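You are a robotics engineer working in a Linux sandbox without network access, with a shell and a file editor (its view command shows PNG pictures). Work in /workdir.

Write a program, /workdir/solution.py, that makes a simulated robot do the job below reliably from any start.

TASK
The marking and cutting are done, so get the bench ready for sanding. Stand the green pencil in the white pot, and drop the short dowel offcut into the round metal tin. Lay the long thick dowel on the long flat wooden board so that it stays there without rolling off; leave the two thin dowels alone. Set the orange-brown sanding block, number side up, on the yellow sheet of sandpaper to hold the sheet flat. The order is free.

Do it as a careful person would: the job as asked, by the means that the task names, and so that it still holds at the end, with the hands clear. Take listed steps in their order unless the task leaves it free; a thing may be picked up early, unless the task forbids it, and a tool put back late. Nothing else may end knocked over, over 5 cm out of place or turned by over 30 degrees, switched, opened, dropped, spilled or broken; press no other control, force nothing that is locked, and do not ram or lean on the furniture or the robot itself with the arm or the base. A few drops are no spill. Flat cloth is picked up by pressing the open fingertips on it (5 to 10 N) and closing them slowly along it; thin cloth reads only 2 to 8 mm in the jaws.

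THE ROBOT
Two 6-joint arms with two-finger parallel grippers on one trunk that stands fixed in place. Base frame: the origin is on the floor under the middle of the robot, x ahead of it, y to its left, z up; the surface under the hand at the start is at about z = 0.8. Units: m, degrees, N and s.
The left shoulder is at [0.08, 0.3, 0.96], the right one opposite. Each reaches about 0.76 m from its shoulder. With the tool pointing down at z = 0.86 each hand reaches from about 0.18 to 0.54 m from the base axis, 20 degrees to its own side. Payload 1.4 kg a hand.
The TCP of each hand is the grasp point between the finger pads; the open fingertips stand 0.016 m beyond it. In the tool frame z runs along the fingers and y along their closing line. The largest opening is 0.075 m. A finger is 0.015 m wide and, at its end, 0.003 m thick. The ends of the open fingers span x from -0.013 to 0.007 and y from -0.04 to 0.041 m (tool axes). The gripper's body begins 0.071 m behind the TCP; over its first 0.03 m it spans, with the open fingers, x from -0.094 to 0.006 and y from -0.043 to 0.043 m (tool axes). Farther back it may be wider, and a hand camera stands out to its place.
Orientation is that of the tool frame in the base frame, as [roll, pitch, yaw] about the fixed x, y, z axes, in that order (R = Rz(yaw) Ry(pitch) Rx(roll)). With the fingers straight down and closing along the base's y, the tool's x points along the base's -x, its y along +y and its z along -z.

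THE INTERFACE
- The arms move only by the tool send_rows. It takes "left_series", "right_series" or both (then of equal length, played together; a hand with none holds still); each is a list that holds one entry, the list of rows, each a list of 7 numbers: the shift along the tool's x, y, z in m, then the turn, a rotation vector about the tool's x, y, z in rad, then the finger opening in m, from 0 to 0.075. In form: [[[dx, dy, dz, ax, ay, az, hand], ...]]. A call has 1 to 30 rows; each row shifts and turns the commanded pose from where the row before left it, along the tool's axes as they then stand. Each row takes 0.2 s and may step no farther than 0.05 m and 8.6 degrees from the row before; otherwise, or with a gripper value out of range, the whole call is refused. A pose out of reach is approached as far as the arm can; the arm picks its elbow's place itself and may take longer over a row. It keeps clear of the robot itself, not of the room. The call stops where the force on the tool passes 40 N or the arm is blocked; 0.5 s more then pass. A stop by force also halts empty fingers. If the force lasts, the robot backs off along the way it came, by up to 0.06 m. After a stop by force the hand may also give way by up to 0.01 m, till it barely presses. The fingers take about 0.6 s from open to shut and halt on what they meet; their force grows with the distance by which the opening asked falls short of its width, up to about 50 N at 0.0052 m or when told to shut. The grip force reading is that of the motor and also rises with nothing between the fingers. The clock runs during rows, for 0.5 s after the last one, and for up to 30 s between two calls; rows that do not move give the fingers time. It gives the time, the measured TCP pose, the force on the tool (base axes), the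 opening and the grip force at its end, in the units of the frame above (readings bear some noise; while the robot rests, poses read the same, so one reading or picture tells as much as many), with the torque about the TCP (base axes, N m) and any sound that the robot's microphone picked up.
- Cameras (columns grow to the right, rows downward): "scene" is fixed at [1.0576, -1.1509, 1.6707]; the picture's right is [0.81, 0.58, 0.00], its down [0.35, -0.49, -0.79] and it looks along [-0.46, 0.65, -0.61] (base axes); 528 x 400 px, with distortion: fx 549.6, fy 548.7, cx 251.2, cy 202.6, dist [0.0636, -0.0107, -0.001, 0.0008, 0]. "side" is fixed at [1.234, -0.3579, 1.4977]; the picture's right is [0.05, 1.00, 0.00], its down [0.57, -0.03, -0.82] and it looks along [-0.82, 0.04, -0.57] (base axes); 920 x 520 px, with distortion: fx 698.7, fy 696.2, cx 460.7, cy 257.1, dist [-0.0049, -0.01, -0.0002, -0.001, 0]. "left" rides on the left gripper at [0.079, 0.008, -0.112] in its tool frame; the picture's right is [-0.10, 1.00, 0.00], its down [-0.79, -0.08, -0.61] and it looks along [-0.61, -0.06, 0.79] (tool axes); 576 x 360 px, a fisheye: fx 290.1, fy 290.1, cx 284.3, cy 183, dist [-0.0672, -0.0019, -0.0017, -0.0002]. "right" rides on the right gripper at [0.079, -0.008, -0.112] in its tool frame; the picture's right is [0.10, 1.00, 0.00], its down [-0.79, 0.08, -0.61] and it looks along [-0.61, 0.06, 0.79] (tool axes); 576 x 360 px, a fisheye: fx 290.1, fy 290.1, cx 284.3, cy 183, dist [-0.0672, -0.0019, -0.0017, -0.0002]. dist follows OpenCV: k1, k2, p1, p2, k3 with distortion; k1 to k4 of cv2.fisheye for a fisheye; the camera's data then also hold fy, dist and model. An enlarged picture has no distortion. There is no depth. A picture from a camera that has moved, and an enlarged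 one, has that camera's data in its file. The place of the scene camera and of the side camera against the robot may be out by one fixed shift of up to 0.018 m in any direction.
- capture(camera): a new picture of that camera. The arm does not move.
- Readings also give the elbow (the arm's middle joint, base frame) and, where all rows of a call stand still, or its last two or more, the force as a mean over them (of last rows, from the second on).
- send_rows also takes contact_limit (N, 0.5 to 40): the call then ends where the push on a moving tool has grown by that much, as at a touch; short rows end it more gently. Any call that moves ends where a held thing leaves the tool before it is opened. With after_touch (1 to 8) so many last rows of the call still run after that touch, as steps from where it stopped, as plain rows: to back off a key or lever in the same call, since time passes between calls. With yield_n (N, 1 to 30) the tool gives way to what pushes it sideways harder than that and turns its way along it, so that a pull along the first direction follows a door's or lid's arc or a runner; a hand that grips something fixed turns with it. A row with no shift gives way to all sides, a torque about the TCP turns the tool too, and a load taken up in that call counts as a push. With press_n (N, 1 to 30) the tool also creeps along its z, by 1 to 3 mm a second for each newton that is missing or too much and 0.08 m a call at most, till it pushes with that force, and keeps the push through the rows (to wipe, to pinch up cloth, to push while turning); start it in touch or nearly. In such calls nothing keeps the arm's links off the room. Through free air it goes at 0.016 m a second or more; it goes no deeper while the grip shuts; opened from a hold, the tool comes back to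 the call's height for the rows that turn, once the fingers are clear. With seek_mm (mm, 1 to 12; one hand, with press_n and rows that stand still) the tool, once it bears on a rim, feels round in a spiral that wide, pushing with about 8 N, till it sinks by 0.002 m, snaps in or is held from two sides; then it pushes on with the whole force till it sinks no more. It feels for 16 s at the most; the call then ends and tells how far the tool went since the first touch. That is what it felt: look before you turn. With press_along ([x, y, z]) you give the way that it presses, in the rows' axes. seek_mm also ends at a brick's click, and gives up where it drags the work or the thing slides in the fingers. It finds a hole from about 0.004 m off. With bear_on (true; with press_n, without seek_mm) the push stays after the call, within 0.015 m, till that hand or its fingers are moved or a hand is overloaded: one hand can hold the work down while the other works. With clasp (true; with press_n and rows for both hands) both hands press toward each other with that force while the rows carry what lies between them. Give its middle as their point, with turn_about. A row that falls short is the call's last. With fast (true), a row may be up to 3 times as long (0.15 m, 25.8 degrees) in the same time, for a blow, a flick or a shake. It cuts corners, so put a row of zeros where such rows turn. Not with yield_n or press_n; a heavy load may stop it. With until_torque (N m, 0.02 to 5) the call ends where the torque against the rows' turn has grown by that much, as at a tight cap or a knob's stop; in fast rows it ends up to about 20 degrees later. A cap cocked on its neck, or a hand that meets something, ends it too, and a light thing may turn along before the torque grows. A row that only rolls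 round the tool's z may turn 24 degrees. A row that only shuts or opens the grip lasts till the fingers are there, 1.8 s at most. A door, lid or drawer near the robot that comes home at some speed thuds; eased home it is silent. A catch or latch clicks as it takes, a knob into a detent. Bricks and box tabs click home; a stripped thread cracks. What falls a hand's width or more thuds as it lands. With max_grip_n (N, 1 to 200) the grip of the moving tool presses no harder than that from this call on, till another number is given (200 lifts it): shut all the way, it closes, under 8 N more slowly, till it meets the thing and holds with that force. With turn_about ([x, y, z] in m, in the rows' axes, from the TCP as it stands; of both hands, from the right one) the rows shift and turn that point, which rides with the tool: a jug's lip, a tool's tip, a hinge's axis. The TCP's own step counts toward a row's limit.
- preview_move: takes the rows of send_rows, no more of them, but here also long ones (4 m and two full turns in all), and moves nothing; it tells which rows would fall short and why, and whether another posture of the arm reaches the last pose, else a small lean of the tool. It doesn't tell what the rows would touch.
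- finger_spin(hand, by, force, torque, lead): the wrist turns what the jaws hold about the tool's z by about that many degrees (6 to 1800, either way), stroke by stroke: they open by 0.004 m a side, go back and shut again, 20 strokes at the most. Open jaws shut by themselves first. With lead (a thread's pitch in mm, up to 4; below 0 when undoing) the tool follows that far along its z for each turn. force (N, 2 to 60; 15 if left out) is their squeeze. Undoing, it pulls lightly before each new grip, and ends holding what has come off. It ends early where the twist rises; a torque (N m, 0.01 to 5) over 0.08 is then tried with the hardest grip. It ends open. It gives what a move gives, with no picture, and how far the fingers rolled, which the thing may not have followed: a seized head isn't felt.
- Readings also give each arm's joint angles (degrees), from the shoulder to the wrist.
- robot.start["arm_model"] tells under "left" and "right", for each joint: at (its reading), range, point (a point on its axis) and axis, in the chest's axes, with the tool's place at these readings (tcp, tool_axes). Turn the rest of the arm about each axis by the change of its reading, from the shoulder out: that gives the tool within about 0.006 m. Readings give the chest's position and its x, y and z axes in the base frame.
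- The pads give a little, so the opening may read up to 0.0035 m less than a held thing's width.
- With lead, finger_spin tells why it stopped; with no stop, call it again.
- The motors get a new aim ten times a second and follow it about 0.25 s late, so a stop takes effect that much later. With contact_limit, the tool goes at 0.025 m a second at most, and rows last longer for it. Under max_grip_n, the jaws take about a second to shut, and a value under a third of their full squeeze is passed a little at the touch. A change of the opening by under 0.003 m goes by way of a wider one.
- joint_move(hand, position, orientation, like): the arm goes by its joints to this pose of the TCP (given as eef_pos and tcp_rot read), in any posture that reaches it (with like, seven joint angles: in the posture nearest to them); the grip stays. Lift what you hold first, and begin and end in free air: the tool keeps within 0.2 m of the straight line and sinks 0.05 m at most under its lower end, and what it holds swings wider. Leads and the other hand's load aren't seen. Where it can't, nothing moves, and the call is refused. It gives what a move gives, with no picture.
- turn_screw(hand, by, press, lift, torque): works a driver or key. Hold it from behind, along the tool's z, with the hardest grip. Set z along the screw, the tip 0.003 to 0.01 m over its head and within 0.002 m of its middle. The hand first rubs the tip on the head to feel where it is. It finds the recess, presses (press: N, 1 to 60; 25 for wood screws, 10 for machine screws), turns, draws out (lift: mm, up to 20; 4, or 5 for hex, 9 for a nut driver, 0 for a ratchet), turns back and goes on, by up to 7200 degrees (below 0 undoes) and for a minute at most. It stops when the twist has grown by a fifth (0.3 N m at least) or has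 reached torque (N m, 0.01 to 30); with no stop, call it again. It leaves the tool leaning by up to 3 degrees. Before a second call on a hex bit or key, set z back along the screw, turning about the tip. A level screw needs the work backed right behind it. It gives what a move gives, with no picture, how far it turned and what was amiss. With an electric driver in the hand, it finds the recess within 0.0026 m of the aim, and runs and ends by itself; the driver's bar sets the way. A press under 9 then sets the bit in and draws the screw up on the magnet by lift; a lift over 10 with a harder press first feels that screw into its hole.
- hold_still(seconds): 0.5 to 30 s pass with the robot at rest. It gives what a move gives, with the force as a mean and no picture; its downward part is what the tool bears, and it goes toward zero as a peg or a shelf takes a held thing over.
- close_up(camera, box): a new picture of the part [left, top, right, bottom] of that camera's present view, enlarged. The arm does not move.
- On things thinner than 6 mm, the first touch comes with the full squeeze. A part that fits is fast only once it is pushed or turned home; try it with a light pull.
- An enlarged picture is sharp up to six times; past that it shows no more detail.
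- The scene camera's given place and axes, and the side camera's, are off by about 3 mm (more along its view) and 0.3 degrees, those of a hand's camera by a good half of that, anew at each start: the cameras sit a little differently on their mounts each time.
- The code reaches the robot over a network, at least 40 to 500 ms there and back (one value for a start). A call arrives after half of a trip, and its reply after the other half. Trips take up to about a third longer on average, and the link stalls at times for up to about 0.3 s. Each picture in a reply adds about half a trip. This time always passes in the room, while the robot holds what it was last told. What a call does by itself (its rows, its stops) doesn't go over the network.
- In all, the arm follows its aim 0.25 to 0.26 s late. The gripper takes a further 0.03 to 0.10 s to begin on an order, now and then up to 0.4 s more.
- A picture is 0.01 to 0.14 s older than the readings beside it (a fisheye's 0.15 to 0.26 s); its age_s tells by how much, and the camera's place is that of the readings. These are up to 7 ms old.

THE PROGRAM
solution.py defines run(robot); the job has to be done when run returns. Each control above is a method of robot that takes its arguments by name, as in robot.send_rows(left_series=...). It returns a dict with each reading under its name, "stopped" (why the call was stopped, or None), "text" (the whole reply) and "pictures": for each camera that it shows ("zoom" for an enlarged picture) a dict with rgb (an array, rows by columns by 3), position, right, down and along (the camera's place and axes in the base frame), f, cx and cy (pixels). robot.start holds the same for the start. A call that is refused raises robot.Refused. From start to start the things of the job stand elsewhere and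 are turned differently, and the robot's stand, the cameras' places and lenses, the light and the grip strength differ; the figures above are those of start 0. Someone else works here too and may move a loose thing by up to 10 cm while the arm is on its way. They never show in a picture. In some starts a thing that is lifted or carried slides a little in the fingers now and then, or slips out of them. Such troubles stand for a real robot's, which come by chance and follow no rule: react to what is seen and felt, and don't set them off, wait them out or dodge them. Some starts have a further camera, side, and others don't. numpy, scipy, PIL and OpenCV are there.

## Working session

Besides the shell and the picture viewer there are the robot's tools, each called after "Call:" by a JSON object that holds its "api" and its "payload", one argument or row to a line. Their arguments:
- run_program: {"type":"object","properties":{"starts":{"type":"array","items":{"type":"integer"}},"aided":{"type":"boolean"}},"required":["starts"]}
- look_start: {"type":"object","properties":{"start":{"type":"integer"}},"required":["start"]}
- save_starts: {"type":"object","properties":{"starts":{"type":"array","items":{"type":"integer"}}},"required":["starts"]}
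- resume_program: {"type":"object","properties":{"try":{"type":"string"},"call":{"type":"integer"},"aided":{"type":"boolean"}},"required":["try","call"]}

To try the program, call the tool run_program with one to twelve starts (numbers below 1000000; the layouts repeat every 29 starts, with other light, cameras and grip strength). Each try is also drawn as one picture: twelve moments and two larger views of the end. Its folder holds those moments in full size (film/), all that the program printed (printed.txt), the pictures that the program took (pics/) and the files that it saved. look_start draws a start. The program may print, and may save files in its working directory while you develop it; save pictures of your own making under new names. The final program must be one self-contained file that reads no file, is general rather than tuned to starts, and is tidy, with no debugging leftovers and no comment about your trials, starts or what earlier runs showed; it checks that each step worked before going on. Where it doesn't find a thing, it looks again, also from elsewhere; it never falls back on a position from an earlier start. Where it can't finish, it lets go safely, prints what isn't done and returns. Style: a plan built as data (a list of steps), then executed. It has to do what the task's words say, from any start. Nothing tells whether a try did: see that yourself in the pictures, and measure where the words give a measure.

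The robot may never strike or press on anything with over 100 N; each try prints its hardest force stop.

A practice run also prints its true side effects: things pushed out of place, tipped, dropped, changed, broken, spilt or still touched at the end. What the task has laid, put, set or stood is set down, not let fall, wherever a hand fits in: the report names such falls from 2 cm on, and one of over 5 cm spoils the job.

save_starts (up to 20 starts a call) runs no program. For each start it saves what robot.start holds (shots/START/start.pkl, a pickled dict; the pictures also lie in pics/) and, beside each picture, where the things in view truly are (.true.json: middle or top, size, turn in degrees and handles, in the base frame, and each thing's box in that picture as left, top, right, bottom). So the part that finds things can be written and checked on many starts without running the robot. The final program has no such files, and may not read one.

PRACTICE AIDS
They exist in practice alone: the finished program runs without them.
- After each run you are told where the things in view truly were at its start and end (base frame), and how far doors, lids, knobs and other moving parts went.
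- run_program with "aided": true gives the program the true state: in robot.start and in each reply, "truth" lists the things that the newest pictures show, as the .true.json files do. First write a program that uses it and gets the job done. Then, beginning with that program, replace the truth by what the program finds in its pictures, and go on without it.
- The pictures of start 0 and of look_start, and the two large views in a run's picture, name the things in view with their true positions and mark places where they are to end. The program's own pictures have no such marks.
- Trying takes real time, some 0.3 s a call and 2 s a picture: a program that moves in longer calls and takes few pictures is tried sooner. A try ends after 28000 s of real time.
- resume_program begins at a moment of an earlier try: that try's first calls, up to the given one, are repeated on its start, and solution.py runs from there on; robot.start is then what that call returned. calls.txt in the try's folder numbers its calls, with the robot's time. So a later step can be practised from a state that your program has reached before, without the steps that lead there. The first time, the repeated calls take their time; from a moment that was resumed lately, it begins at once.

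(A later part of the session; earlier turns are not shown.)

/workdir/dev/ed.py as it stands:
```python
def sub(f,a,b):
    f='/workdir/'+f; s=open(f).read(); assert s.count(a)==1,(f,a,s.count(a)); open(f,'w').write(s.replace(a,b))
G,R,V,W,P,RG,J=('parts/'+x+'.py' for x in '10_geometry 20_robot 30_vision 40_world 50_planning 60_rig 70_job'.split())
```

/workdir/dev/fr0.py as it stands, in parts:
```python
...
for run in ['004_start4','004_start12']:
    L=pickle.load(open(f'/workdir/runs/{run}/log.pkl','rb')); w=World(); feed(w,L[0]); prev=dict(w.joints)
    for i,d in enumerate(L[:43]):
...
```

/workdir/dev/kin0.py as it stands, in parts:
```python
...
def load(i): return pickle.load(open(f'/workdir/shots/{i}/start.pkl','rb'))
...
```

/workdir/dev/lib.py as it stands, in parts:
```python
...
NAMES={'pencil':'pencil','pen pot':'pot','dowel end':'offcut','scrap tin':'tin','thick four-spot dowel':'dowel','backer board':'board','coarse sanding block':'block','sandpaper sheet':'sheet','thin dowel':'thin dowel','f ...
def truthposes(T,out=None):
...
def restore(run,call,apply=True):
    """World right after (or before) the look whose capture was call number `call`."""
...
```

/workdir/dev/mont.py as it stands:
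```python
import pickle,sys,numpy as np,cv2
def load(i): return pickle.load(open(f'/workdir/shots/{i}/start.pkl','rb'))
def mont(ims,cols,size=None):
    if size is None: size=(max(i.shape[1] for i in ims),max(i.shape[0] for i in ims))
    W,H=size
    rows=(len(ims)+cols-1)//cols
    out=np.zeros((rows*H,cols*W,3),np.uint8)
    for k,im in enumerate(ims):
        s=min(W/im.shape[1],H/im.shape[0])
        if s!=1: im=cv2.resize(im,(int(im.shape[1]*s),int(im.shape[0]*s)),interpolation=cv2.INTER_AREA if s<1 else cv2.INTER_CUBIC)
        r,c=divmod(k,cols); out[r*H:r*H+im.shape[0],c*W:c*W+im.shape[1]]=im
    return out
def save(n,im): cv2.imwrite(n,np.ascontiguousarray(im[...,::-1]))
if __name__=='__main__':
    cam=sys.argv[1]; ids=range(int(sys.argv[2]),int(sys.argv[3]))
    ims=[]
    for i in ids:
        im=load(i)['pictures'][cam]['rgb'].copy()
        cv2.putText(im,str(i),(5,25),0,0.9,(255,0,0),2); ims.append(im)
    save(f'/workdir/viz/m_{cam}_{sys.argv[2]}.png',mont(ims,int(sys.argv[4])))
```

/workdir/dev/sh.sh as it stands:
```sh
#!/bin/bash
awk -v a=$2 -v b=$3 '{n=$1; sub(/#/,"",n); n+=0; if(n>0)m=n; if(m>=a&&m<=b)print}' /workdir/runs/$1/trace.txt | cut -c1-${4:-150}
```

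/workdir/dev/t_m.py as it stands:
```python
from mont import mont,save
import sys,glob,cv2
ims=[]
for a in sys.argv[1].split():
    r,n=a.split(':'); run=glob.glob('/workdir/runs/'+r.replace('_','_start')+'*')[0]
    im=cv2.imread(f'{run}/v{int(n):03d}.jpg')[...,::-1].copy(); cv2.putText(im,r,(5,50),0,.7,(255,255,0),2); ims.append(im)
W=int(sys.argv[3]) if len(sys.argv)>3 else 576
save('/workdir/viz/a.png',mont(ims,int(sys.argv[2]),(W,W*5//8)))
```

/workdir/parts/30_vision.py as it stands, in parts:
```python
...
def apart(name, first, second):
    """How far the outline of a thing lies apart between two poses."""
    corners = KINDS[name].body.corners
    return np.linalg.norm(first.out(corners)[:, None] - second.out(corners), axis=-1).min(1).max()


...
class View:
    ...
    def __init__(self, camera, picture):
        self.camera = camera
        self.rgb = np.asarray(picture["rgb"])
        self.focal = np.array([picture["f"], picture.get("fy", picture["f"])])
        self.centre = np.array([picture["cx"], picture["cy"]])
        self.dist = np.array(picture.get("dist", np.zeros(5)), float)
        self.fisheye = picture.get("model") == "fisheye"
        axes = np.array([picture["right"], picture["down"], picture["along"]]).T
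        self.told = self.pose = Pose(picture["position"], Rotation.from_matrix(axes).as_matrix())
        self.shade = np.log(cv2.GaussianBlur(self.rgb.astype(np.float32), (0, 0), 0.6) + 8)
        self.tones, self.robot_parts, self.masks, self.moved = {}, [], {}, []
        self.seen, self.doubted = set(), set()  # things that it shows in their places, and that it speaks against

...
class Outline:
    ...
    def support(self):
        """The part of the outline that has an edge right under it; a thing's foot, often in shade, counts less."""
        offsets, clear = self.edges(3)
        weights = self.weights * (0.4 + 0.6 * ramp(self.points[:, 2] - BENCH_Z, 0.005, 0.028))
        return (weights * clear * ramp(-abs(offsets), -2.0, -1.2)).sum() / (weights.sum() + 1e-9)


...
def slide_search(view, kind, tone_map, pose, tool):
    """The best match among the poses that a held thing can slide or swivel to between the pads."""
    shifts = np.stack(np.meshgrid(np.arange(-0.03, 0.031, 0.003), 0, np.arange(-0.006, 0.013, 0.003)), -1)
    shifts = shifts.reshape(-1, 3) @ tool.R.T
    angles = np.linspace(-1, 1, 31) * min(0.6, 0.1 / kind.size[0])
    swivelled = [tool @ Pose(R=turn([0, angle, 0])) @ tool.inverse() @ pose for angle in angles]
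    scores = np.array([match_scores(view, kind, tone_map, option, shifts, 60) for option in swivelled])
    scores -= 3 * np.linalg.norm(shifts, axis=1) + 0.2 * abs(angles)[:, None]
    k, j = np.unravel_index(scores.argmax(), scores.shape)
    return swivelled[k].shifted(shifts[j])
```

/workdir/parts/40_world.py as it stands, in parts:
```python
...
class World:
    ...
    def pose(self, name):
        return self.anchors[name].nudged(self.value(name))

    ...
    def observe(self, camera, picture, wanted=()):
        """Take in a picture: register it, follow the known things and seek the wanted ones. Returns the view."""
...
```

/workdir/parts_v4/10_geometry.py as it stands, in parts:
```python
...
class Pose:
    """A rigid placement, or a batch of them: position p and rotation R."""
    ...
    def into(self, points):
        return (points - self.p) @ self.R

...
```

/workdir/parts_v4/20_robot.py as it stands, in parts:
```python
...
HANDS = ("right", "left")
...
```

```bash
cd /workdir/dev; export OPENBLAS_NUM_THREADS=1; python tr.py 019_start215 "sandpaper sheet,coarse sanding block" 2>&1 | head -40; ./sh.sh 019_start215 85 185 190; cat tr.py
```

```text
#109-110 t196 send block by [-9. -7.  0.] yaw -150.0>-150.0 z0.816 | in right [ 9.1  6.1 22.8] w62
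#110-112 t200 send block by [ -40. -209.    6.] yaw -150.0>-170.0 z0.822 | in right [ 8.9  4.  18.6] w62
#112-114 t202 send block by [-3. -1. -5.] yaw -170.0>-170.0 z0.817 | in right [ 9.4  4.1 18.9] w62
#114-115 t203 send block by [7. 1. 2.] yaw -170.0>-170.0 z0.819 | in right [ 8.2  4.  18.4] w62
#115-116 t205 send sheet by [-16.  -1.   0.] yaw 0>0 z0.8 | in right [36.5  3.2 19.3] w62
#116-117 t207 send block by [20.  3. -2.] yaw -170.0>-170.0 z0.816 | in right [ 7.8  4.2 17.1] w62
#116-117 t207 send sheet by [-33.  -7.   0.] yaw 0>0 z0.8 | in right [ 73.2   0.6 -23.1] w62
#117-118 t208 send sheet by [-24.  -5.   0.] yaw 0>0 z0.8 | in right [ 92.4  -1.3 -40.8] w62
#118-122 t213 send sheet by [-21.  -6.   0.] yaw 0>0 z0.8 | in right [107.9  -4.2 -56. ] w63
#167-168 t312 send block by [4. 1. 2.] yaw -170.0>-170.0 z0.818 | in right [-1.3  4.3  4.8] w63
#169-170 t314 send block by [-6. -2. 27.] yaw -170.0>-170.0 z0.845 | in right [0.  4.2 5.8] w63
#170-172 t317 send block by [-120.  -25.   -2.] yaw -170.0>-165.0 z0.843 | in right [-2.4  1.9  4.5] w63
#174-175 t321 send block by [  1.   1. -10.] yaw -164.0>-164.0 z0.833 | in right [-2.5  3.4  4.2] w63
#175-176 t322 send block by [  1.   0. -15.] yaw -164.0>-164.0 z0.818 | in right [-3.1  3.3  4.7] w63
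#86 t157 right 0.3s --9999----- moved [] 
#87 travel right to [ 304.4 -306.4 1064. ] err [ 1.5 -0.8  0.4]
#88 t162 scene 0.6s 9999999999- moved [] 
#88 patch tin 68
#88 check offcut_is_in_tin True in 1 calls
#88 find ['block', 'sheet']
#89 t162 scene 1.1s 9999999999- moved [] 
#90 jaws 75 -> 75.0 grip 0.0 moved [-1.1  0.5  0.1]
#91 travel right to [538.2  39.6 935. ] err [-0.4 -0.4 -1. ]
#92 t170 right 0.7s --9---6--9- moved [] 
#94 settle x2 to [538.3  40.2 885.1] err [-0.1  0.2 -0.2] first [1.3 0.4 6. ] lead [-1.8  1.8 -3. ] F [1.9 1.2 1.3]
#95 t175 right 0.6s --7---6--8- moved [] 
#99 settle x4 to [544.1  43.7 862.6] err [-1.9 -1.1 -2.7] first [-0.8 -0.4 -6.1] lead [ 0.8  2.7 13.5] F [ 0.8 -0.6 -2.1]
#100 t181 right 0.7s --6---6--7- moved [] 
#102 settle x2 to [547.5  45.5 849.7] err [-1.  -0.8 -2.7] first [2.2 1.6 9.1] lead [-2.5  0.5 -5.5] F [1.5 1.3 2.2]
#103 settle x1 to [551.5  47.9 833.6] err [-2.2 -0.8  0. ] first [-2.2 -0.8  0. ] lead [ 1.3  2.1 -3.1] F [-6.  -4.1  1. ]
#107 settle x4 to [554.8  49.8 820.8] err [-0.2 -0.1 -1.5] first [2.9 1.6 4.5] lead [0.7 1.8 3.5] F [-2.4 -1.1 -0.6]
#108 jaws 0 -> 62.8 grip 58.9 moved [-0.4  0.   1.7]
#111 t196 right 0.2s --6---3--7- moved [] block[ 1.   0.3 23.3] | block in hand [-0.3 -0.   6.7] ax 40 w 62.4 {'block'}
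#112 travel right to [ 503.9 -166.   849.2] err [ 0.   0.2 -1.3]
#113 t200 right 0.4s --6--746-8- moved [] block[ 0.2 -1.7 21. ] | block in hand [-0.3 -0.   6.7] ax 40 w 62.4 
#114 settle x1 to [ 503.4 -165.8  848.3] err [-2.2 -0.5 -4.5] first [-2.2 -0.5 -4.5] lead [ 2.9 -0.9  9.3] F [ 3.2  0.5 -2.4]
#116 settle x2 to [ 503.4 -165.8  835.2] err [4.7 0.8 8.9] first [3.5 0.5 9.6] lead [ -8.2  -2.4 -17.8] F [0.  0.2 5.7]
#118 lower x5 err [23.8  5.  21.1]
#119 t208 right 0.4s --6--332-8- moved [] block[-1.1 -0.5 21.9] sheet[73.5 13.4  0.2] | block in hand [-0.3 -0.   6.7] ax 40 w 62.4 {'block', 'sheet', 'tin'}
#120 t208 scene 0.6s 9999994199- moved [] block[-1.1 -0.6 21.9] sheet[78.5 14.4  0.2] | block in hand [-0.3 -0.   6.7] ax 40 w 62.4 {'sheet'}
#121 t208 side 0.7s 9995896399- moved [] block[-1.2 -0.7 20.9] sheet[83.5 15.2  0.2] | block in hand [ 0.1 -0.   6.9] ax 40 w 62.4 {'sheet'}
#122 jaws 0 -> 63.0 grip 9.8 moved [ 0.1 -0.2  0.1]
#123 jaws 70 -> 70.1 grip 0.1 moved [ 0.1 -0.2 -0. ]
#124 jaws 80 -> 75.0 grip 0.0 moved [0. 0. 0.]
#126 t220 right 0.3s --7--660-9- moved [] sheet[95.4 18.2  0.2] {'sheet'}
#127 travel right to [ 304.9 -306.9 1063.8] err [ 0.8 -1.3 -1.4]
#128 find ['block', 'sheet']
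#129 t226 scene 1.2s 9999999199- moved [] sheet[95.4 18.3  0.2] {'sheet'}
#130 t226 side 0.8s 9995899399- moved [] sheet[95.4 18.1  0.2] {'sheet'}
#131 t226 scene 0.7s 9999999199- moved [] sheet[95.4 18.1  0.2] {'sheet'}
#132 t226 side 0.8s 9995899399- moved [] sheet[95.4 18.   0.2] {'sheet'}
#133 travel right to [ 502.5 -123.3  893.4] err [ 1.1 -1.4 -0.8]
#134 t238 right 0.5s 999---6199- moved [] sheet[95.3 17.9  0.2] {'sheet'}
#135 travel right to [ 303.8 -307.8 1064. ] err [ 0.5 -1.1  1.3]
#136 travel right to [ 507.8 -212.4  861.8] err [ 0.5 -2.1 -0.4]
#137 t251 right 0.5s 999---60--- moved [] sheet[95.2 18.   0.2] {'sheet'}
#138 travel right to [ 304.  -307.9 1063.7] err [1.3 0.3 1.2]
#139 travel right to [ 368.9 -306.9 1000.1] err [-2.6  0.8 -2.4]
#140 t260 right 0.7s 999-87909-- moved [] sheet[95.3 18.   0.2] {'sheet'}
#141 travel right to [ 445.  -469.6  983.1] err [ 0.  -0.4 -0.7]
#142 t263 right 0.5s --9968919-- moved [] sheet[95.5 18.1  0.2] {'sheet'}
#143 travel right to [ 435.8 -171.   978. ] err [-0.3  0.2 -1.9]
#144 t268 right 0.5s 6999-990-9- moved [] sheet[95.3 18.1  0.2] {'sheet'}
#145 travel right to [ 304.8 -306.9 1064. ] err [ 0.8 -1.   0.4]
#146 travel left to [409.9 138.7 989.5] err [ 1.2  0.9 -0.7]
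#147 t276 left 0.5s 999--993-9- moved [] sheet[95.3 18.1  0.2] {'sheet'}
#148 travel left to [416.3  68.5 948.3] err [-0.5  0.6 -1.6]
#149 t279 left 0.4s 997---82-9- moved [] sheet[95.3 18.2  0.2] {'sheet'}
#150 travel left to [ 306.3  293.6 1060.3] err [-0.   0.3 -0.8]
#151 JUMP scene sheet 104 
#151 t284 scene 0.8s 9999999999- moved ['sheet'] 
#152 find ['block', 'sheet']
#153 t288 scene 1.1s 9999999999- moved [] 
153 check block_lies_on_sheet False in 26 calls
#153 find ['block', 'sheet']
#154 t288 scene 1.1s 9999999999- moved [] 
#155 jaws 75 -> 75.0 grip 0.0 moved [-0.1 -0.   0. ]
#156 travel right to [ 517.8 -163.   901.7] err [ 1.2 -1.2  1.2]
#157 t295 right 0.7s --99-969-9- moved [] 
#159 settle x2 to [ 525.  -160.8  887.9] err [ 0.6  0.7 -0.6] first [-1.7 -0.2 -4.8] lead [0.3 2.6 8. ] F [5.1 1.7 0.5]
#160 t300 right 0.7s --98-869-9- moved [] 
#161 settle x1 to [ 527.3 -160.4  864.5] err [0.  0.4 1.4] first [0.  0.4 1.4] lead [-0.2  1.7  2.7] F [5.3 0.3 1.1]
#162 t302 right 0.7s --9--869-9- moved [] 
#163 settle x1 to [ 528.7 -160.2  851.2] err [-1.9 -0.4  0.4] first [-1.9 -0.4  0.4] lead [ 0.6  1.4 -3.3] F [-6.5 -2.3  0.8]
#164 settle x1 to [ 530.5 -159.9  834.6] err [ 0.3 -0.5  1.1] first [ 0.3 -0.5  1.1] lead [ 0.2  1.6 -4.6] F [-3.6 -1.  -0.4]
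#167 settle x3 to [ 531.9 -159.7  821.2] err [ 0.4 -0.1  0.6] first [2.2 1.7 2.4] lead [-1.2  0.9 -3. ] F [-5.8 -2.1  0.5]
#168 jaws 0 -> 62.8 grip 58.6 moved [3.3 0.6 1.8]
#171 t314 right 0.3s --8--879-9- moved [] | block in hand [ 1.4 -0.1  6.6] ax 16 w 62.8 
#172 travel right to [ 409.9 -183.3  851. ] err [-2.3 -2.4 -3.1]
#173 t317 right 0.5s --5--78999- moved [] | block in hand [0.2 1.1 6.9] ax 15 w 62.8 
#174 settle x1 to [ 408.6 -185.2  848.2] err [-0.6  0.6  0.1] first [-0.6  0.6  0.1] lead [2.8 3.1 5.8] F [ 3.3  0.  -0.8]
#175 settle x1 to [ 408.6 -185.2  836.9] err [0.6 0.3 0.9] first [0.6 0.3 0.9] lead [ 0.3  1.5 -2.4] F [-0.2  0.3  1.6]
#177 lower x4 err [ 1.1 -0.6  0.2]
#178 t324 right 0.5s -----68988- moved [] | block in hand [0.1 0.5 7.2] ax 15 w 62.8 
#179 jaws 0 -> 63.4 grip 10.1 moved [-0.1 -0.1 -0.1]
#180 jaws 70 -> 70.3 grip 0.0 moved [ 0.  -0.  -0.1]
#181 jaws 80 -> 75.0 grip 0.1 moved [ 0.  -0.1  0. ]
#183 t333 right 0.3s --9-867999- moved [] 
#184 travel right to [ 304.1 -308.3 1064.5] err [ 0.3 -0.6 -1.2]
#185 find ['block', 'sheet']
# truth changes over a run: python dev/tr.py RUN  (things not in a hand: jumps; things in a hand: pose in the read tool frame)
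from lib import *
L=pickle.load(open(glob.glob('/workdir/runs/'+sys.argv[1]+'*')[0]+'/log.pkl','rb'))
last={};n=0;keys=set()
for e in L:
    if e[0]=='look': continue
    n+=e[0]!='start'; r=e[2]
    if 'right_eef_pos' not in r: continue
    for t in r.get('truth',[]):
        nm=NAMES.get(t['name'],t['name'] if t['name'] in('palm sander','tape measure','cordless drill') else None)
        if not nm or 'thin' in nm: continue
        c=np.array(t['centre']); y=t.get('yaw') or 0
        if nm in last and (np.linalg.norm(c-last[nm][0])>(.003 if nm in KINDS else .0005)) and (len(sys.argv)<3 or nm in sys.argv[2]):
            h=min(HANDS,key=lambda h:np.linalg.norm(r[h+'_eef_pos']-c)); T=Pose(r[h+'_eef_pos'],Rotation.from_euler('xyz',r[h+'_tcp_rot'],degrees=True).as_matrix())
            print(f"#{last[nm][2]}-{n} t{r['t']:.0f} {e[0][:4]} {nm} by {(c-last[nm][0])*1e3} yaw {last[nm][1]}>{y} z{c[2]} | in {h} {T.into(c)*1e3} w{r[h+'_width']*1e3:.0f}")
        last[nm]=c,y,n
```

```bash
cd /workdir/dev; export OPENBLAS_NUM_THREADS=1; python t_m.py "019_215:111 019_215:113 019_215:119 019_215:120 019_215:121 019_215:129" 3 640; python - <<'E'
from lib import *
for c in (111,113,119,120):
    w,v,pic,e,r=restore('019_start215',c,False)
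    print([t for t in r['truth'] if 'coarse' in t['name']])
E
cat t_h.py; python t_h.py 019 018 2>&1 | tail -20
```

```text
[{'name': 'coarse sanding block', 'centre': [0.558, 0.051, 0.816], 'size': [0.12, 0.064, 0.032], 'yaw': -150.0, 'tilt': 0, 'foot_top_z': [0.8, 0.832]}]
[{'name': 'coarse sanding block', 'centre': [0.519, -0.158, 0.822], 'size': [0.12, 0.064, 0.032], 'yaw': -170.0, 'tilt': 1, 'foot_top_z': [0.805, 0.838]}]
[{'name': 'coarse sanding block', 'centre': [0.544, -0.154, 0.816], 'size': [0.12, 0.064, 0.032], 'yaw': -170.0, 'tilt': 0, 'foot_top_z': [0.8, 0.833]}]
[{'name': 'coarse sanding block', 'centre': [0.544, -0.154, 0.816], 'size': [0.12, 0.064, 0.032], 'yaw': -170.0, 'tilt': 0, 'foot_top_z': [0.8, 0.833]}]
from lib import *
for run in sys.argv[1:]:
    L=[e for e in pickle.load(open(glob.glob('/workdir/runs/'+run+'*')[0]+'/log.pkl','rb')) if e[0]!='look']; last=None; o=[]; small=np.zeros(2)
    for n,e in enumerate(L):
        r=e[2]; T={NAMES.get(t['name']):t for t in r.get('truth',[])}
        if 'sheet' in T:
            c=np.array(T['sheet']['own_corners']).mean(0)[:2]*1e3
            if last is not None:
                d=c-last
                if np.linalg.norm(d)>3: o.append(f"#{n} {d} w{r['right_width']*1e3:.0f} foot{T.get('block',{}).get('foot_top_z',[0])[0]}")
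                else: small+=d
            last=c
    print(run,'small sum',small,o[:14])
Traceback (most recent call last):
  File "/workdir/dev/t_h.py", line 10, in <module>
    if np.linalg.norm(d)>3: o.append(f"#{n} {d} w{r['right_width']*1e3:.0f} foot{T.get('block',{}).get('foot_top_z',[0])[0]}")
                                                  ~^^^^^^^^^^^^^^^
KeyError: 'right_width'
```

View /workdir/viz/a.png

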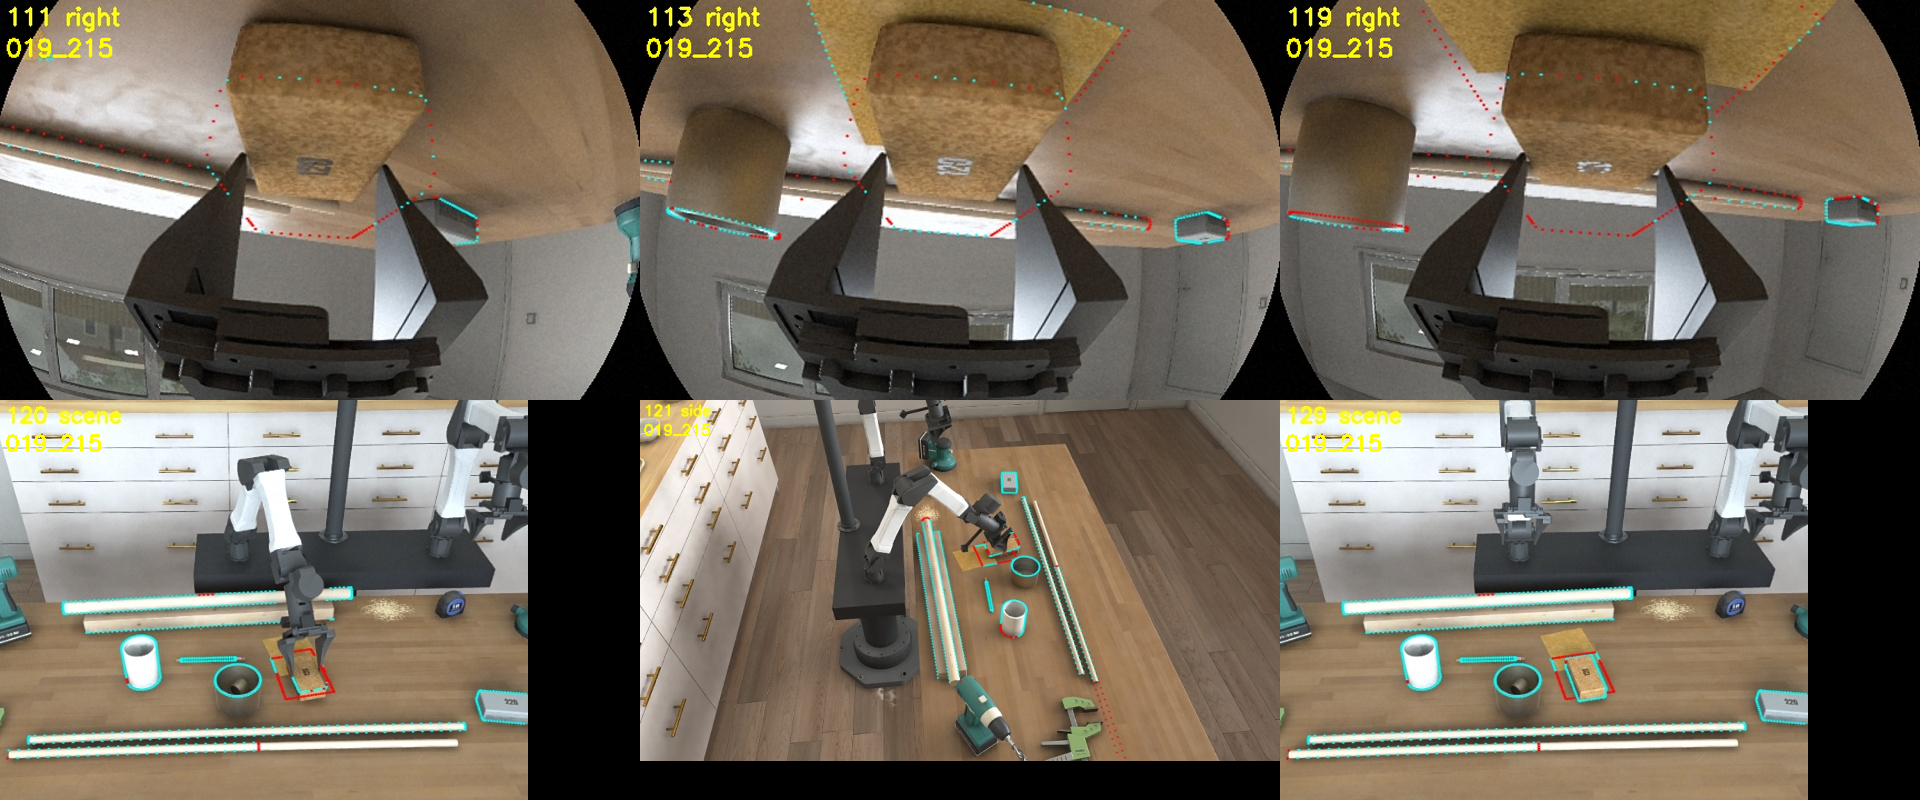

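```bash
cd /workdir/dev; export OPENBLAS_NUM_THREADS=1; python - <<'E'
from ed import *
sub(V,"np.arange(-0.006, 0.013, 0.003)","np.arange(-0.006, 0.025, 0.003)")
E
cat > t_held.py <<'E'
from lib import *
import os,re
tot={}
for d in sorted(sum((glob.glob('/workdir/runs/'+p+'*') for p in sys.argv[1:]),[])):
    run=os.path.basename(d)
    if not os.path.exists(d+'/log.pkl'): continue
    LL=pickle.load(open(d+'/log.pkl','rb')); _l=pickle.load; pickle.load=lambda f:LL
    for l in open(d+'/trace.txt'):
        m=re.match(r'#(\d+) t\d+ (\w+) .*\| (\w+) in hand',l)
        if not m or m[3]=='pencil' and m[2] not in HANDS: continue
        c,name=int(m[1]),m[3]; w,v,pic,e,r=restore(run,c,False); p0=w.pose(name); t=time.time()
        v=w.observe(e['camera'],pic,[name]); T=truthposes(r['truth']); tot[name]=tot.get(name,0)+1
        tr=[x for x in r['truth'] if NAMES.get(x['name'])==name]
        if name in v.moved or (name in T and abs(w.pose(name).p[2]-T[name].p[2])>.008):
            z=T[name].p[2] if name in T else np.nan; tl=lambda P:np.degrees(np.arcsin(abs(P.R[2,0])))
            print(run,c,e['camera'],name,'MOVED' if name in v.moved else '',f'by {apart(name,p0,w.pose(name))*1e3:.0f} zerr {(p0.p[2]-z)*1e3:.0f}>{(w.pose(name).p[2]-z)*1e3:.0f} tilt {tl(p0):.0f}>{tl(w.pose(name)):.0f} true {tr and tr[0].get("tilt")} sup {v.support[name]:.1f} {time.time()-t:.1f}s',flush=True)
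    pickle.load=_l
print(tot)
E
(python t_held.py 019 > s1.txt 2>&1 &); python t_held.py 016 018 015 > s2.txt 2>&1; cat s1.txt s2.txt
```

```text
019_start215 111 right block  by 0 zerr 23>23 tilt 1>1 true 0 sup 0.3 0.4s
019_start215 113 right block  by 0 zerr 21>21 tilt 1>1 true 1 sup 0.5 0.5s
019_start215 119 right block  by 0 zerr 22>22 tilt 7>7 true 0 sup 0.3 0.5s
019_start215 120 scene block  by 0 zerr 22>22 tilt 7>7 true 0 sup 0.5 0.7s
019_start215 121 side block MOVED by 28 zerr 21>-4 tilt 7>4 true 0 sup 0.8 0.7s
019_start216 151 right pencil  by 0 zerr 11>11 tilt 81>81 true 83 sup 0.3 0.5s
019_start217 75 right offcut  by 0 zerr 23>23 tilt 7>7 true 14 sup 0.3 1.0s
019_start218 159 right pencil MOVED by 30 zerr -7>-20 tilt 90>88 true 90 sup 1.0 0.4s
019_start220 110 left block MOVED by 4 zerr 0>-2 tilt 1>0 true 1 sup 1.0 0.5s
019_start220 153 right pencil MOVED by 28 zerr -5>3 tilt 68>55 true 103 sup 0.7 0.4s
019_start221 106 right block MOVED by 4 zerr 3>1 tilt 1>3 true 2 sup 0.6 0.4s
019_start221 113 right block MOVED by 53 zerr 1>-21 tilt 0>25 true 0 sup 0.6 0.5s
019_start221 149 right pencil  by 0 zerr -24>-24 tilt 89>89 true 96 sup 0.6 0.3s
019_start222 77 right offcut  by 0 zerr 36>36 tilt 2>2 true 10 sup 0.3 1.2s
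019_start222 148 right pencil MOVED by 9 zerr 1>-6 tilt 0>2 true 2 sup 1.0 0.4s
019_start222 152 right pencil MOVED by 27 zerr -4>5 tilt 75>63 true 75 sup 0.8 0.3s
019_start223 75 right offcut MOVED by 4 zerr 2>-2 tilt 1>2 true 1 sup 1.0 0.5s
019_start225 101 left block MOVED by 3 zerr 1>-1 tilt 1>0 true 1 sup 1.0 0.4s
019_start225 103 left block MOVED by 4 zerr 3>1 tilt 1>2 true 1 sup 0.8 0.4s
019_start225 109 left block MOVED by 5 zerr 2>-1 tilt 1>1 true 1 sup 0.9 0.4s
019_start226 156 right pencil  by 0 zerr 10>10 tilt 0>0 true 25 sup 0.6 0.4s
019_start226 165 right pencil  by 0 zerr 10>10 tilt 90>90 true 90 sup 0.5 0.3s
{'dowel': 50, 'offcut': 44, 'block': 44, 'pencil': 41}
016_start203 127 right block MOVED by 4 zerr -0>-1 tilt 1>1 true 1 sup 1.0 0.5s
016_start203 162 right pencil MOVED by 6 zerr 1>-3 tilt 0>1 true 1 sup 1.0 0.5s
016_start204 75 side offcut MOVED by 3 zerr -1>2 tilt 13>14 true 18 sup 1.0 0.7s
016_start205 78 side offcut MOVED by 11 zerr -1>-4 tilt 13>32 true 15 sup 0.8 0.8s
016_start205 129 left block MOVED by 3 zerr 0>-2 tilt 2>2 true 2 sup 1.0 0.5s
016_start206 106 right block MOVED by 4 zerr 0>-2 tilt 1>1 true 1 sup 1.0 0.4s
016_start207 102 left block MOVED by 4 zerr 1>-0 tilt 1>1 true 1 sup 1.0 0.4s
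016_start208 126 side block MOVED by 6 zerr 0>-3 tilt 1>2 true 1 sup 0.9 0.6s
016_start209 73 side offcut MOVED by 5 zerr -0>3 tilt 4>3 true 4 sup 1.0 0.6s
016_start211 34 scene dowel MOVED by 3 zerr -0>1 tilt 1>1 true 1 sup 1.0 0.6s
016_start211 112 scene block MOVED by 5 zerr 4>3 tilt 1>1 true 2 sup 1.0 0.5s
016_start211 121 scene block MOVED by 5 zerr 3>3 tilt 1>2 true 1 sup 1.0 0.6s
016_start213 107 right block MOVED by 4 zerr 1>-0 tilt 1>1 true 1 sup 1.0 0.5s
016_start214 139 right block MOVED by 6 zerr 3>-1 tilt 2>4 true 4 sup 1.0 0.5s
018_start206 110 right block MOVED by 3 zerr 1>-1 tilt 1>0 true 1 sup 1.0 0.4s
018_start208 114 scene block MOVED by 7 zerr 3>-0 tilt 2>2 true 2 sup 0.7 0.8s
018_start208 151 right pencil  by 0 zerr -24>-24 tilt 90>90 true 90 sup 0.5 0.3s
018_start209 145 scene block MOVED by 8 zerr 7>2 tilt 1>1 true 1 sup 1.0 0.6s
018_start209 182 right pencil MOVED by 9 zerr 2>-6 tilt 0>1 true 3 sup 1.0 0.4s
018_start209 186 right pencil  by 0 zerr -10>-10 tilt 75>75 true 76 sup 0.8 0.3s
018_start209 194 right pencil  by 0 zerr -10>-10 tilt 75>75 true 75 sup 0.0 0.3s
{'dowel': 109, 'block': 92, 'offcut': 79, 'pencil': 55}
```

```bash
cd /workdir/dev; export OPENBLAS_NUM_THREADS=1; python t_m.py "019_217:75 019_222:77 019_222:58 019_215:63 019_221:113 019_222:132 019_215:196 019_222:85 019_220:153" 3 640; ./sh.sh 019_start217 66 82 170;  ./sh.sh 019_start222 72 86 170
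```

```text
#66 settle x4 to [ 526.5 -424.4  850.3] err [ 0.5 -0.2  0.3] first [1.7 0.6 0.6] lead [ 1.8 -2.5  8. ] F [ 3.9 -1.6 -0.4]
#67 settle x1 to [ 527.1 -426.   834.2] err [ 0.1 -0.1  3.3] first [ 0.1 -0.1  3.3] lead [-2.3 -2.  -6.3] F [0.4 0.  2. ]
#68 settle x1 to [ 527.6 -427.3  821.2] err [-1.7  0.4  0.8] first [-1.7  0.4  0.8] lead [-0.9 -2.3 -7.2] F [-3.   1.4  0.9]
#69 jaws 0 -> 29.6 grip 57.3 moved [ 0.3  0.1 -1.1]
#72 t122 right 0.2s 996-29--9-3 moved [] | offcut in hand [-0.7 -0.   6.4] ax 13 w 29.6 {'pot', 'offcut'}
#73 travel right to [ 551.3 -430.8  918. ] err [-0.1  0.7 -5.4]
#74 travel right to [ 565.2 -313.6  920.2] err [2.  2.1 2.2]
#75 JUMP right pencil 27 
#75 t127 right 0.9s 070-00--9-3 moved ['pencil'] pencil[ 19.  -13.7   0. ] offcut[19.5  3.5 23.2] | offcut in hand [-0.7 -0.   6.4] ax 13 w 29.6 {'pot', 'thin dowel', 'of
#76 t127 scene 0.6s 99--89990-- moved [] pencil[ 19.  -13.9   0. ] | offcut in hand [-0.7 -0.   6.4] ax 13 w 29.6 {'pencil'}
#77 settle x1 to [ 565.2 -314.2  920.2] err [-1.6 -0.2 -1.1] first [-1.6 -0.2 -1.1] lead [-0.8 -2.5 -4.8] F [-4.7 -0.6 -0.4]
#78 settle x1 to [ 567.9 -318.9  884. ] err [ 0.3 -1.3  3.5] first [ 0.3 -1.3  3.5] lead [-1.4 -2.2 -5.6] F [0.  1.  1.4]
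#80 lower x4 err [-1.7 -0.7 -5.4]
#81 JUMP right pencil 29 
#81 t135 right 0.6s 987-79--9-- moved ['pencil'] pencil[-0.1  7.3 -0. ] | offcut in hand [-0.7 -0.   6.4] ax 13 w 29.6 
#82 jaws 0 -> 30.2 grip 9.2 moved [-0.1 -0.1  0. ]
#74 t137 right 0.2s --6-1---9-0 moved [] | offcut in hand [1.1 0.  6.9] ax 35 w 29.7 {'pot', 'offcut'}
#75 travel right to [ 545.  -494.1  857.8] err [-2.2  0.4 -5. ]
#76 travel right to [ 580.4 -285.8  921.6] err [ 1.9 -0.5  8.9]
#77 JUMP right pencil 69 
#77 t144 right 1.3s --0-00-39-2 moved ['pencil'] pencil[ 43.4 -38.8   0. ] offcut[26.7  6.9 35.9] | offcut in hand [1.1 0.  6.9] ax 35 w 29.7 {'pot', 'offcut', 'thin dowe
#78 t144 scene 0.6s 889-99990-6 moved [] pencil[ 43.4 -38.8   0. ] | offcut in hand [ 0.7 -0.7  7.1] ax 35 w 29.7 {'pencil'}
#81 settle x3 to [ 580.3 -284.2  921.5] err [-0.8  0.  -0.8] first [-1.3 -0.4 -7.4] lead [1.4 2.3 8.8] F [ 1.9 -0.5 -0.1]
#82 settle x1 to [ 585.  -286.9  885.3] err [0.  0.5 4.9] first [0.  0.5 4.9] lead [-0.6 -0.8 -7.3] F [-1.8 -0.7  0.4]
#84 lower x6 err [1.6 1.3 0.8]
#85 JUMP right pencil 70 
#85 t155 right 0.7s --7-79-99-9 moved ['pencil'] | offcut in hand [ 0.5 -0.6  7.6] ax 35 w 29.7 
#86 jaws 0 -> 30.4 grip 9.9 moved [ 0.2 -0.1  0.3]
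```

View /workdir/viz/a.png

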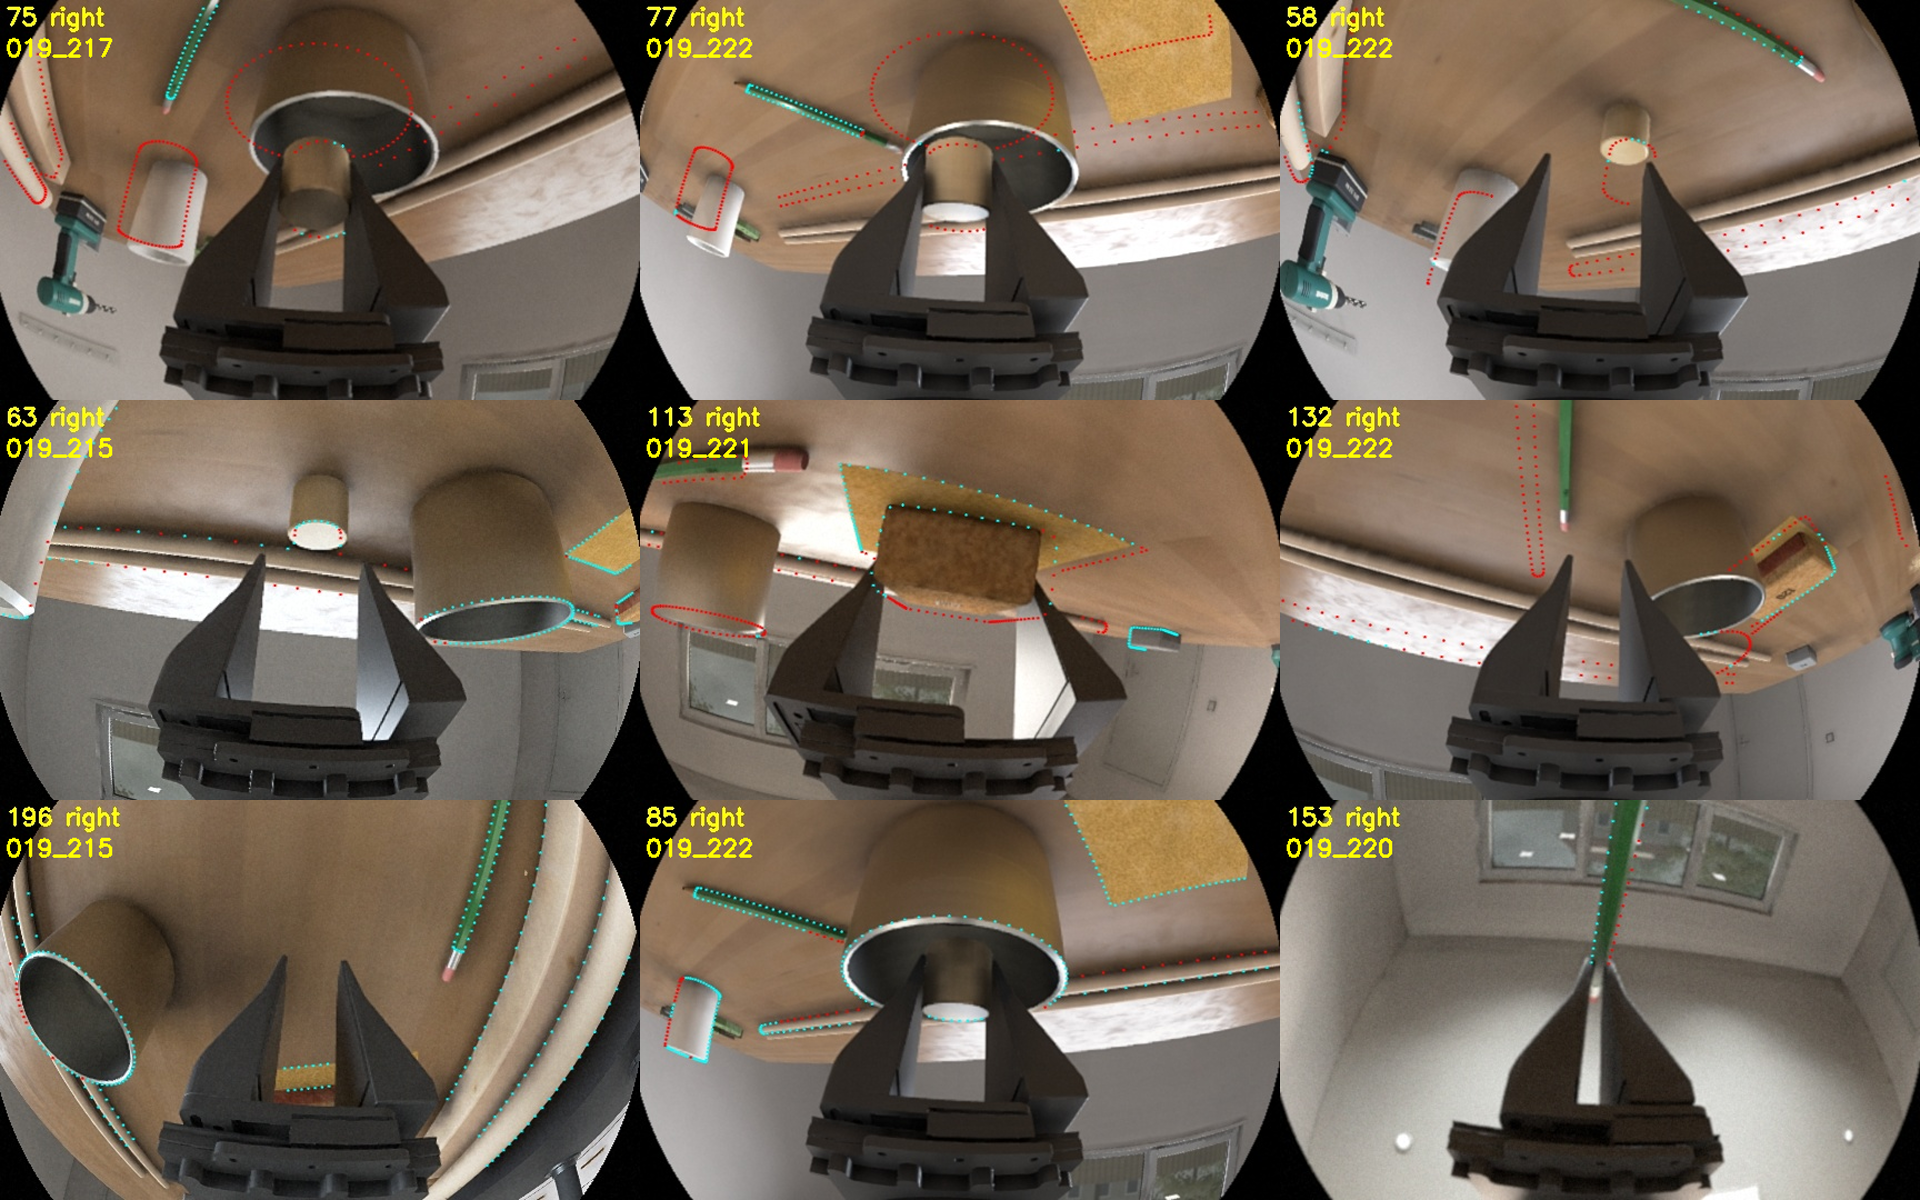

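```bash
cd /workdir/dev; export OPENBLAS_NUM_THREADS=1; python - <<'E'
from lib import *
np.set_printoptions(precision=1)
for run,cs in (('019_start217',(75,81)),('019_start222',(58,77,85,132)),('019_start215',(63,196))):
    L=[e for e in pickle.load(open(f'/workdir/runs/{run}/log.pkl','rb')) if e[0]!='look']
    for c in cs:
        r=L[c][2]; p=r['pictures']['right']; q=L[c-1]
        print(run,c,{k:v for k,v in p.items() if k in('age_s',)},list(r),'\n   prev',q[0],q[2].get('t'),np.array(q[2]['right_eef_pos'])*1e3,'cam',np.array(p['position'])*1e3, 'rows',len(q[1].get('right_series',[[]])[0]))
        print('   ',r['text'][:400].replace('\n',' | '))
        print('    last rows',np.linalg.norm(np.array(q[1]['right_series'][0])[-8:,:3],axis=1)*1e3)
E
```

```text
019_start217 75 {'age_s': 0.218} ['stopped', 'text', 'taken', 'truth', 'pictures'] 
   prev send_rows 126.9 [ 567.9 -316.   918.4] cam [ 504.7 -210.6  977.6] rows 10
    taken
    last rows [18.3 18.1 18.1 18.1 18.1 10.5  5.9  0. ]
019_start217 81 {'age_s': 0.204} ['stopped', 'text', 'taken', 'truth', 'pictures'] 
   prev send_rows 134.8 [ 567.6 -325.1  861. ] cam [ 508.4 -219.4  923.5] rows 2
    taken
    last rows [5.3 0. ]
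019_start222 58 {'age_s': 0.206} ['stopped', 'text', 'taken', 'truth', 'pictures'] 
   prev send_rows 115.5 [ 555.5 -482.5  858. ] cam [ 491.3 -388.9  934.8] rows 20
    taken
    last rows [26.2 26.3 26.4 23.1 17.  10.4  3.5  0. ]
019_start222 77 {'age_s': 0.219} ['stopped', 'text', 'taken', 'truth', 'pictures'] 
   prev send_rows 143.7 [ 590.6 -285.2  922.7] cam [ 481.8 -225.3  982.2] rows 17
    taken
    last rows [20.2 20.2 20.2 13.3 14.4  8.8  3.   0. ]
019_start222 85 {'age_s': 0.201} ['stopped', 'text', 'taken', 'truth', 'pictures'] 
   prev send_rows 155.1 [ 596.7 -286.5  864.9] cam [ 490.6 -226.4  928. ] rows 2
    taken
    last rows [8.6 0. ]
019_start222 132 {'age_s': 0.217} ['stopped', 'text', 'taken', 'truth', 'pictures'] 
   prev send_rows 233.5 [ 549.7 -388.4  859.9] cam [ 466.4 -458.4  942.5] rows 16
    taken
    last rows [28.6 28.6 28.7 28.7 23.  14.2  4.8  0. ]
019_start215 63 {'age_s': 0.246} ['stopped', 'text', 'taken', 'truth', 'pictures'] 
   prev send_rows 120.8 [ 605.7 -421.1  859.4] cam [ 480.6 -449.3  907.5] rows 5
    taken
    last rows [4.4 7.3 7.3 4.4 0. ]
019_start215 196 {'age_s': 0.223} ['stopped', 'text', 'taken', 'truth', 'pictures'] 
   prev send_rows 357.3 [ 458.2 -348.   852.9] cam [ 464.8 -431.6  960.8] rows 14
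    taken
    last rows [7.7 7.7 7.7 7.7 7.  4.4 1.5 0. ]
```

```bash
cd /workdir/dev; export OPENBLAS_NUM_THREADS=1; python - <<'E'
from lib import *
for run,cs in (('019_start217',(75,81)),('019_start222',(58,77,85,132))):
    L=[e for e in pickle.load(open(f'/workdir/runs/{run}/log.pkl','rb')) if e[0]!='look']
    for c in cs:
        r=L[c][2]; p=r['pictures']['right']; q=L[c-1][2]
        T=Pose(q['right_eef_pos'],Rotation.from_euler('xyz',q['right_tcp_rot'],degrees=True).as_matrix())
        print(run,c,'mount',T.into(np.array(p['position']))*1e3,T.R.T@p['along']*100, list(q.get('pictures',{})))
        for k in range(c-2,c+3):
            print('    ',k,L[k][0],L[k][2].get('t'),L[k][2].get('right_eef_pos'),[t['centre'] for t in L[k][2].get('truth',[]) if t['name']=='dowel end'])
E
sed -n 72,80p ../runs/019_start217/calls.txt | cut -c1-200; ls ../runs/019_start217/pics | head -5
```

```text
019_start217 75 mount [  79.8  -10.  -110.2] [-60.5   5.5  79.4] []
     73 send_rows 124.2 [0.5528, -0.4314, 0.9102] [[0.553, -0.437, 0.914]]
     74 send_rows 126.9 [0.5679, -0.316, 0.9184] [[0.547, -0.319, 0.894]]
     75 capture None None [[0.546, -0.319, 0.894]]
     76 capture None None [[0.563, -0.318, 0.917]]
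     77 send_rows 129.8 [0.5643, -0.3184, 0.9153] [[0.562, -0.319, 0.914]]
019_start217 81 mount [  78.5   -8.1 -111.2] [-61.    5.9  79. ] []
     79 send_rows 133.8 [0.5677, -0.326, 0.8609] [[0.566, -0.326, 0.86]]
     80 send_rows 134.8 [0.5676, -0.3251, 0.861] [[0.566, -0.326, 0.86]]
     81 capture None None [[0.566, -0.326, 0.86]]
     82 send_rows 136.9 [0.5675, -0.3252, 0.861] [[0.566, -0.326, 0.86]]
     83 send_rows 139.2 [0.5674, -0.3252, 0.861] [[0.581, -0.349, 0.819]]
019_start222 58 mount [  78.7   -6.8 -112. ] [-60.9   5.9  79.1] []
     56 send_rows 110.8 [0.316, -0.3002, 1.0614] [[0.605, -0.514, 0.815]]
     57 send_rows 115.5 [0.5555, -0.4825, 0.858] [[0.605, -0.514, 0.815]]
     58 capture None None [[0.605, -0.514, 0.815]]
     59 capture None None [[0.605, -0.514, 0.815]]
     60 send_rows 121.1 [0.5903, -0.4967, 0.8643] [[0.605, -0.514, 0.815]]
019_start222 77 mount [  81.2   -8.  -111. ] [-59.8   5.5  80. ] []
     75 send_rows 139.5 [0.5509, -0.4872, 0.8492] [[0.557, -0.497, 0.86]]
     76 send_rows 143.7 [0.5906, -0.2852, 0.9227] [[0.562, -0.29, 0.887]]
     77 capture None None [[0.563, -0.29, 0.888]]
     78 capture None None [[0.589, -0.288, 0.924]]
     79 send_rows 147.2 [0.5871, -0.2844, 0.9072] [[0.588, -0.287, 0.907]]
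019_start222 85 mount [  78.9   -7.2 -112.1] [-60.9   5.8  79.1] []
     83 send_rows 154.1 [0.5965, -0.2872, 0.8651] [[0.598, -0.286, 0.866]]
     84 send_rows 155.1 [0.5967, -0.2865, 0.8649] [[0.598, -0.286, 0.866]]
     85 capture None None [[0.598, -0.286, 0.866]]
     86 send_rows 157.4 [0.5969, -0.2866, 0.8652] [[0.598, -0.286, 0.866]]
     87 send_rows 159.9 [0.597, -0.2868, 0.8652] [[0.576, -0.268, 0.82]]
019_start222 132 mount [  78.7   -8.5 -111.3] [-61.2   5.8  78.9] []
     130 send_rows 229.6 [0.316, -0.3002, 1.0633] [[0.576, -0.268, 0.82]]
     131 send_rows 233.5 [0.5497, -0.3884, 0.8599] [[0.576, -0.268, 0.82]]
     132 capture None None [[0.576, -0.268, 0.82]]
     133 capture None None [[0.576, -0.268, 0.82]]
     134 send_rows 239.6 [0.5866, -0.397, 0.8486] [[0.576, -0.268, 0.82]]
72 122.1 s capture
73 124.2 s send_rows
74 126.9 s send_rows
75 127.0 s capture
76 128.0 s capture
77 129.8 s send_rows
78 131.8 s send_rows
79 133.8 s send_rows
80 134.8 s send_rows
000_left.json
000_left.png
000_right.json
000_right.png
000_scene.json
```

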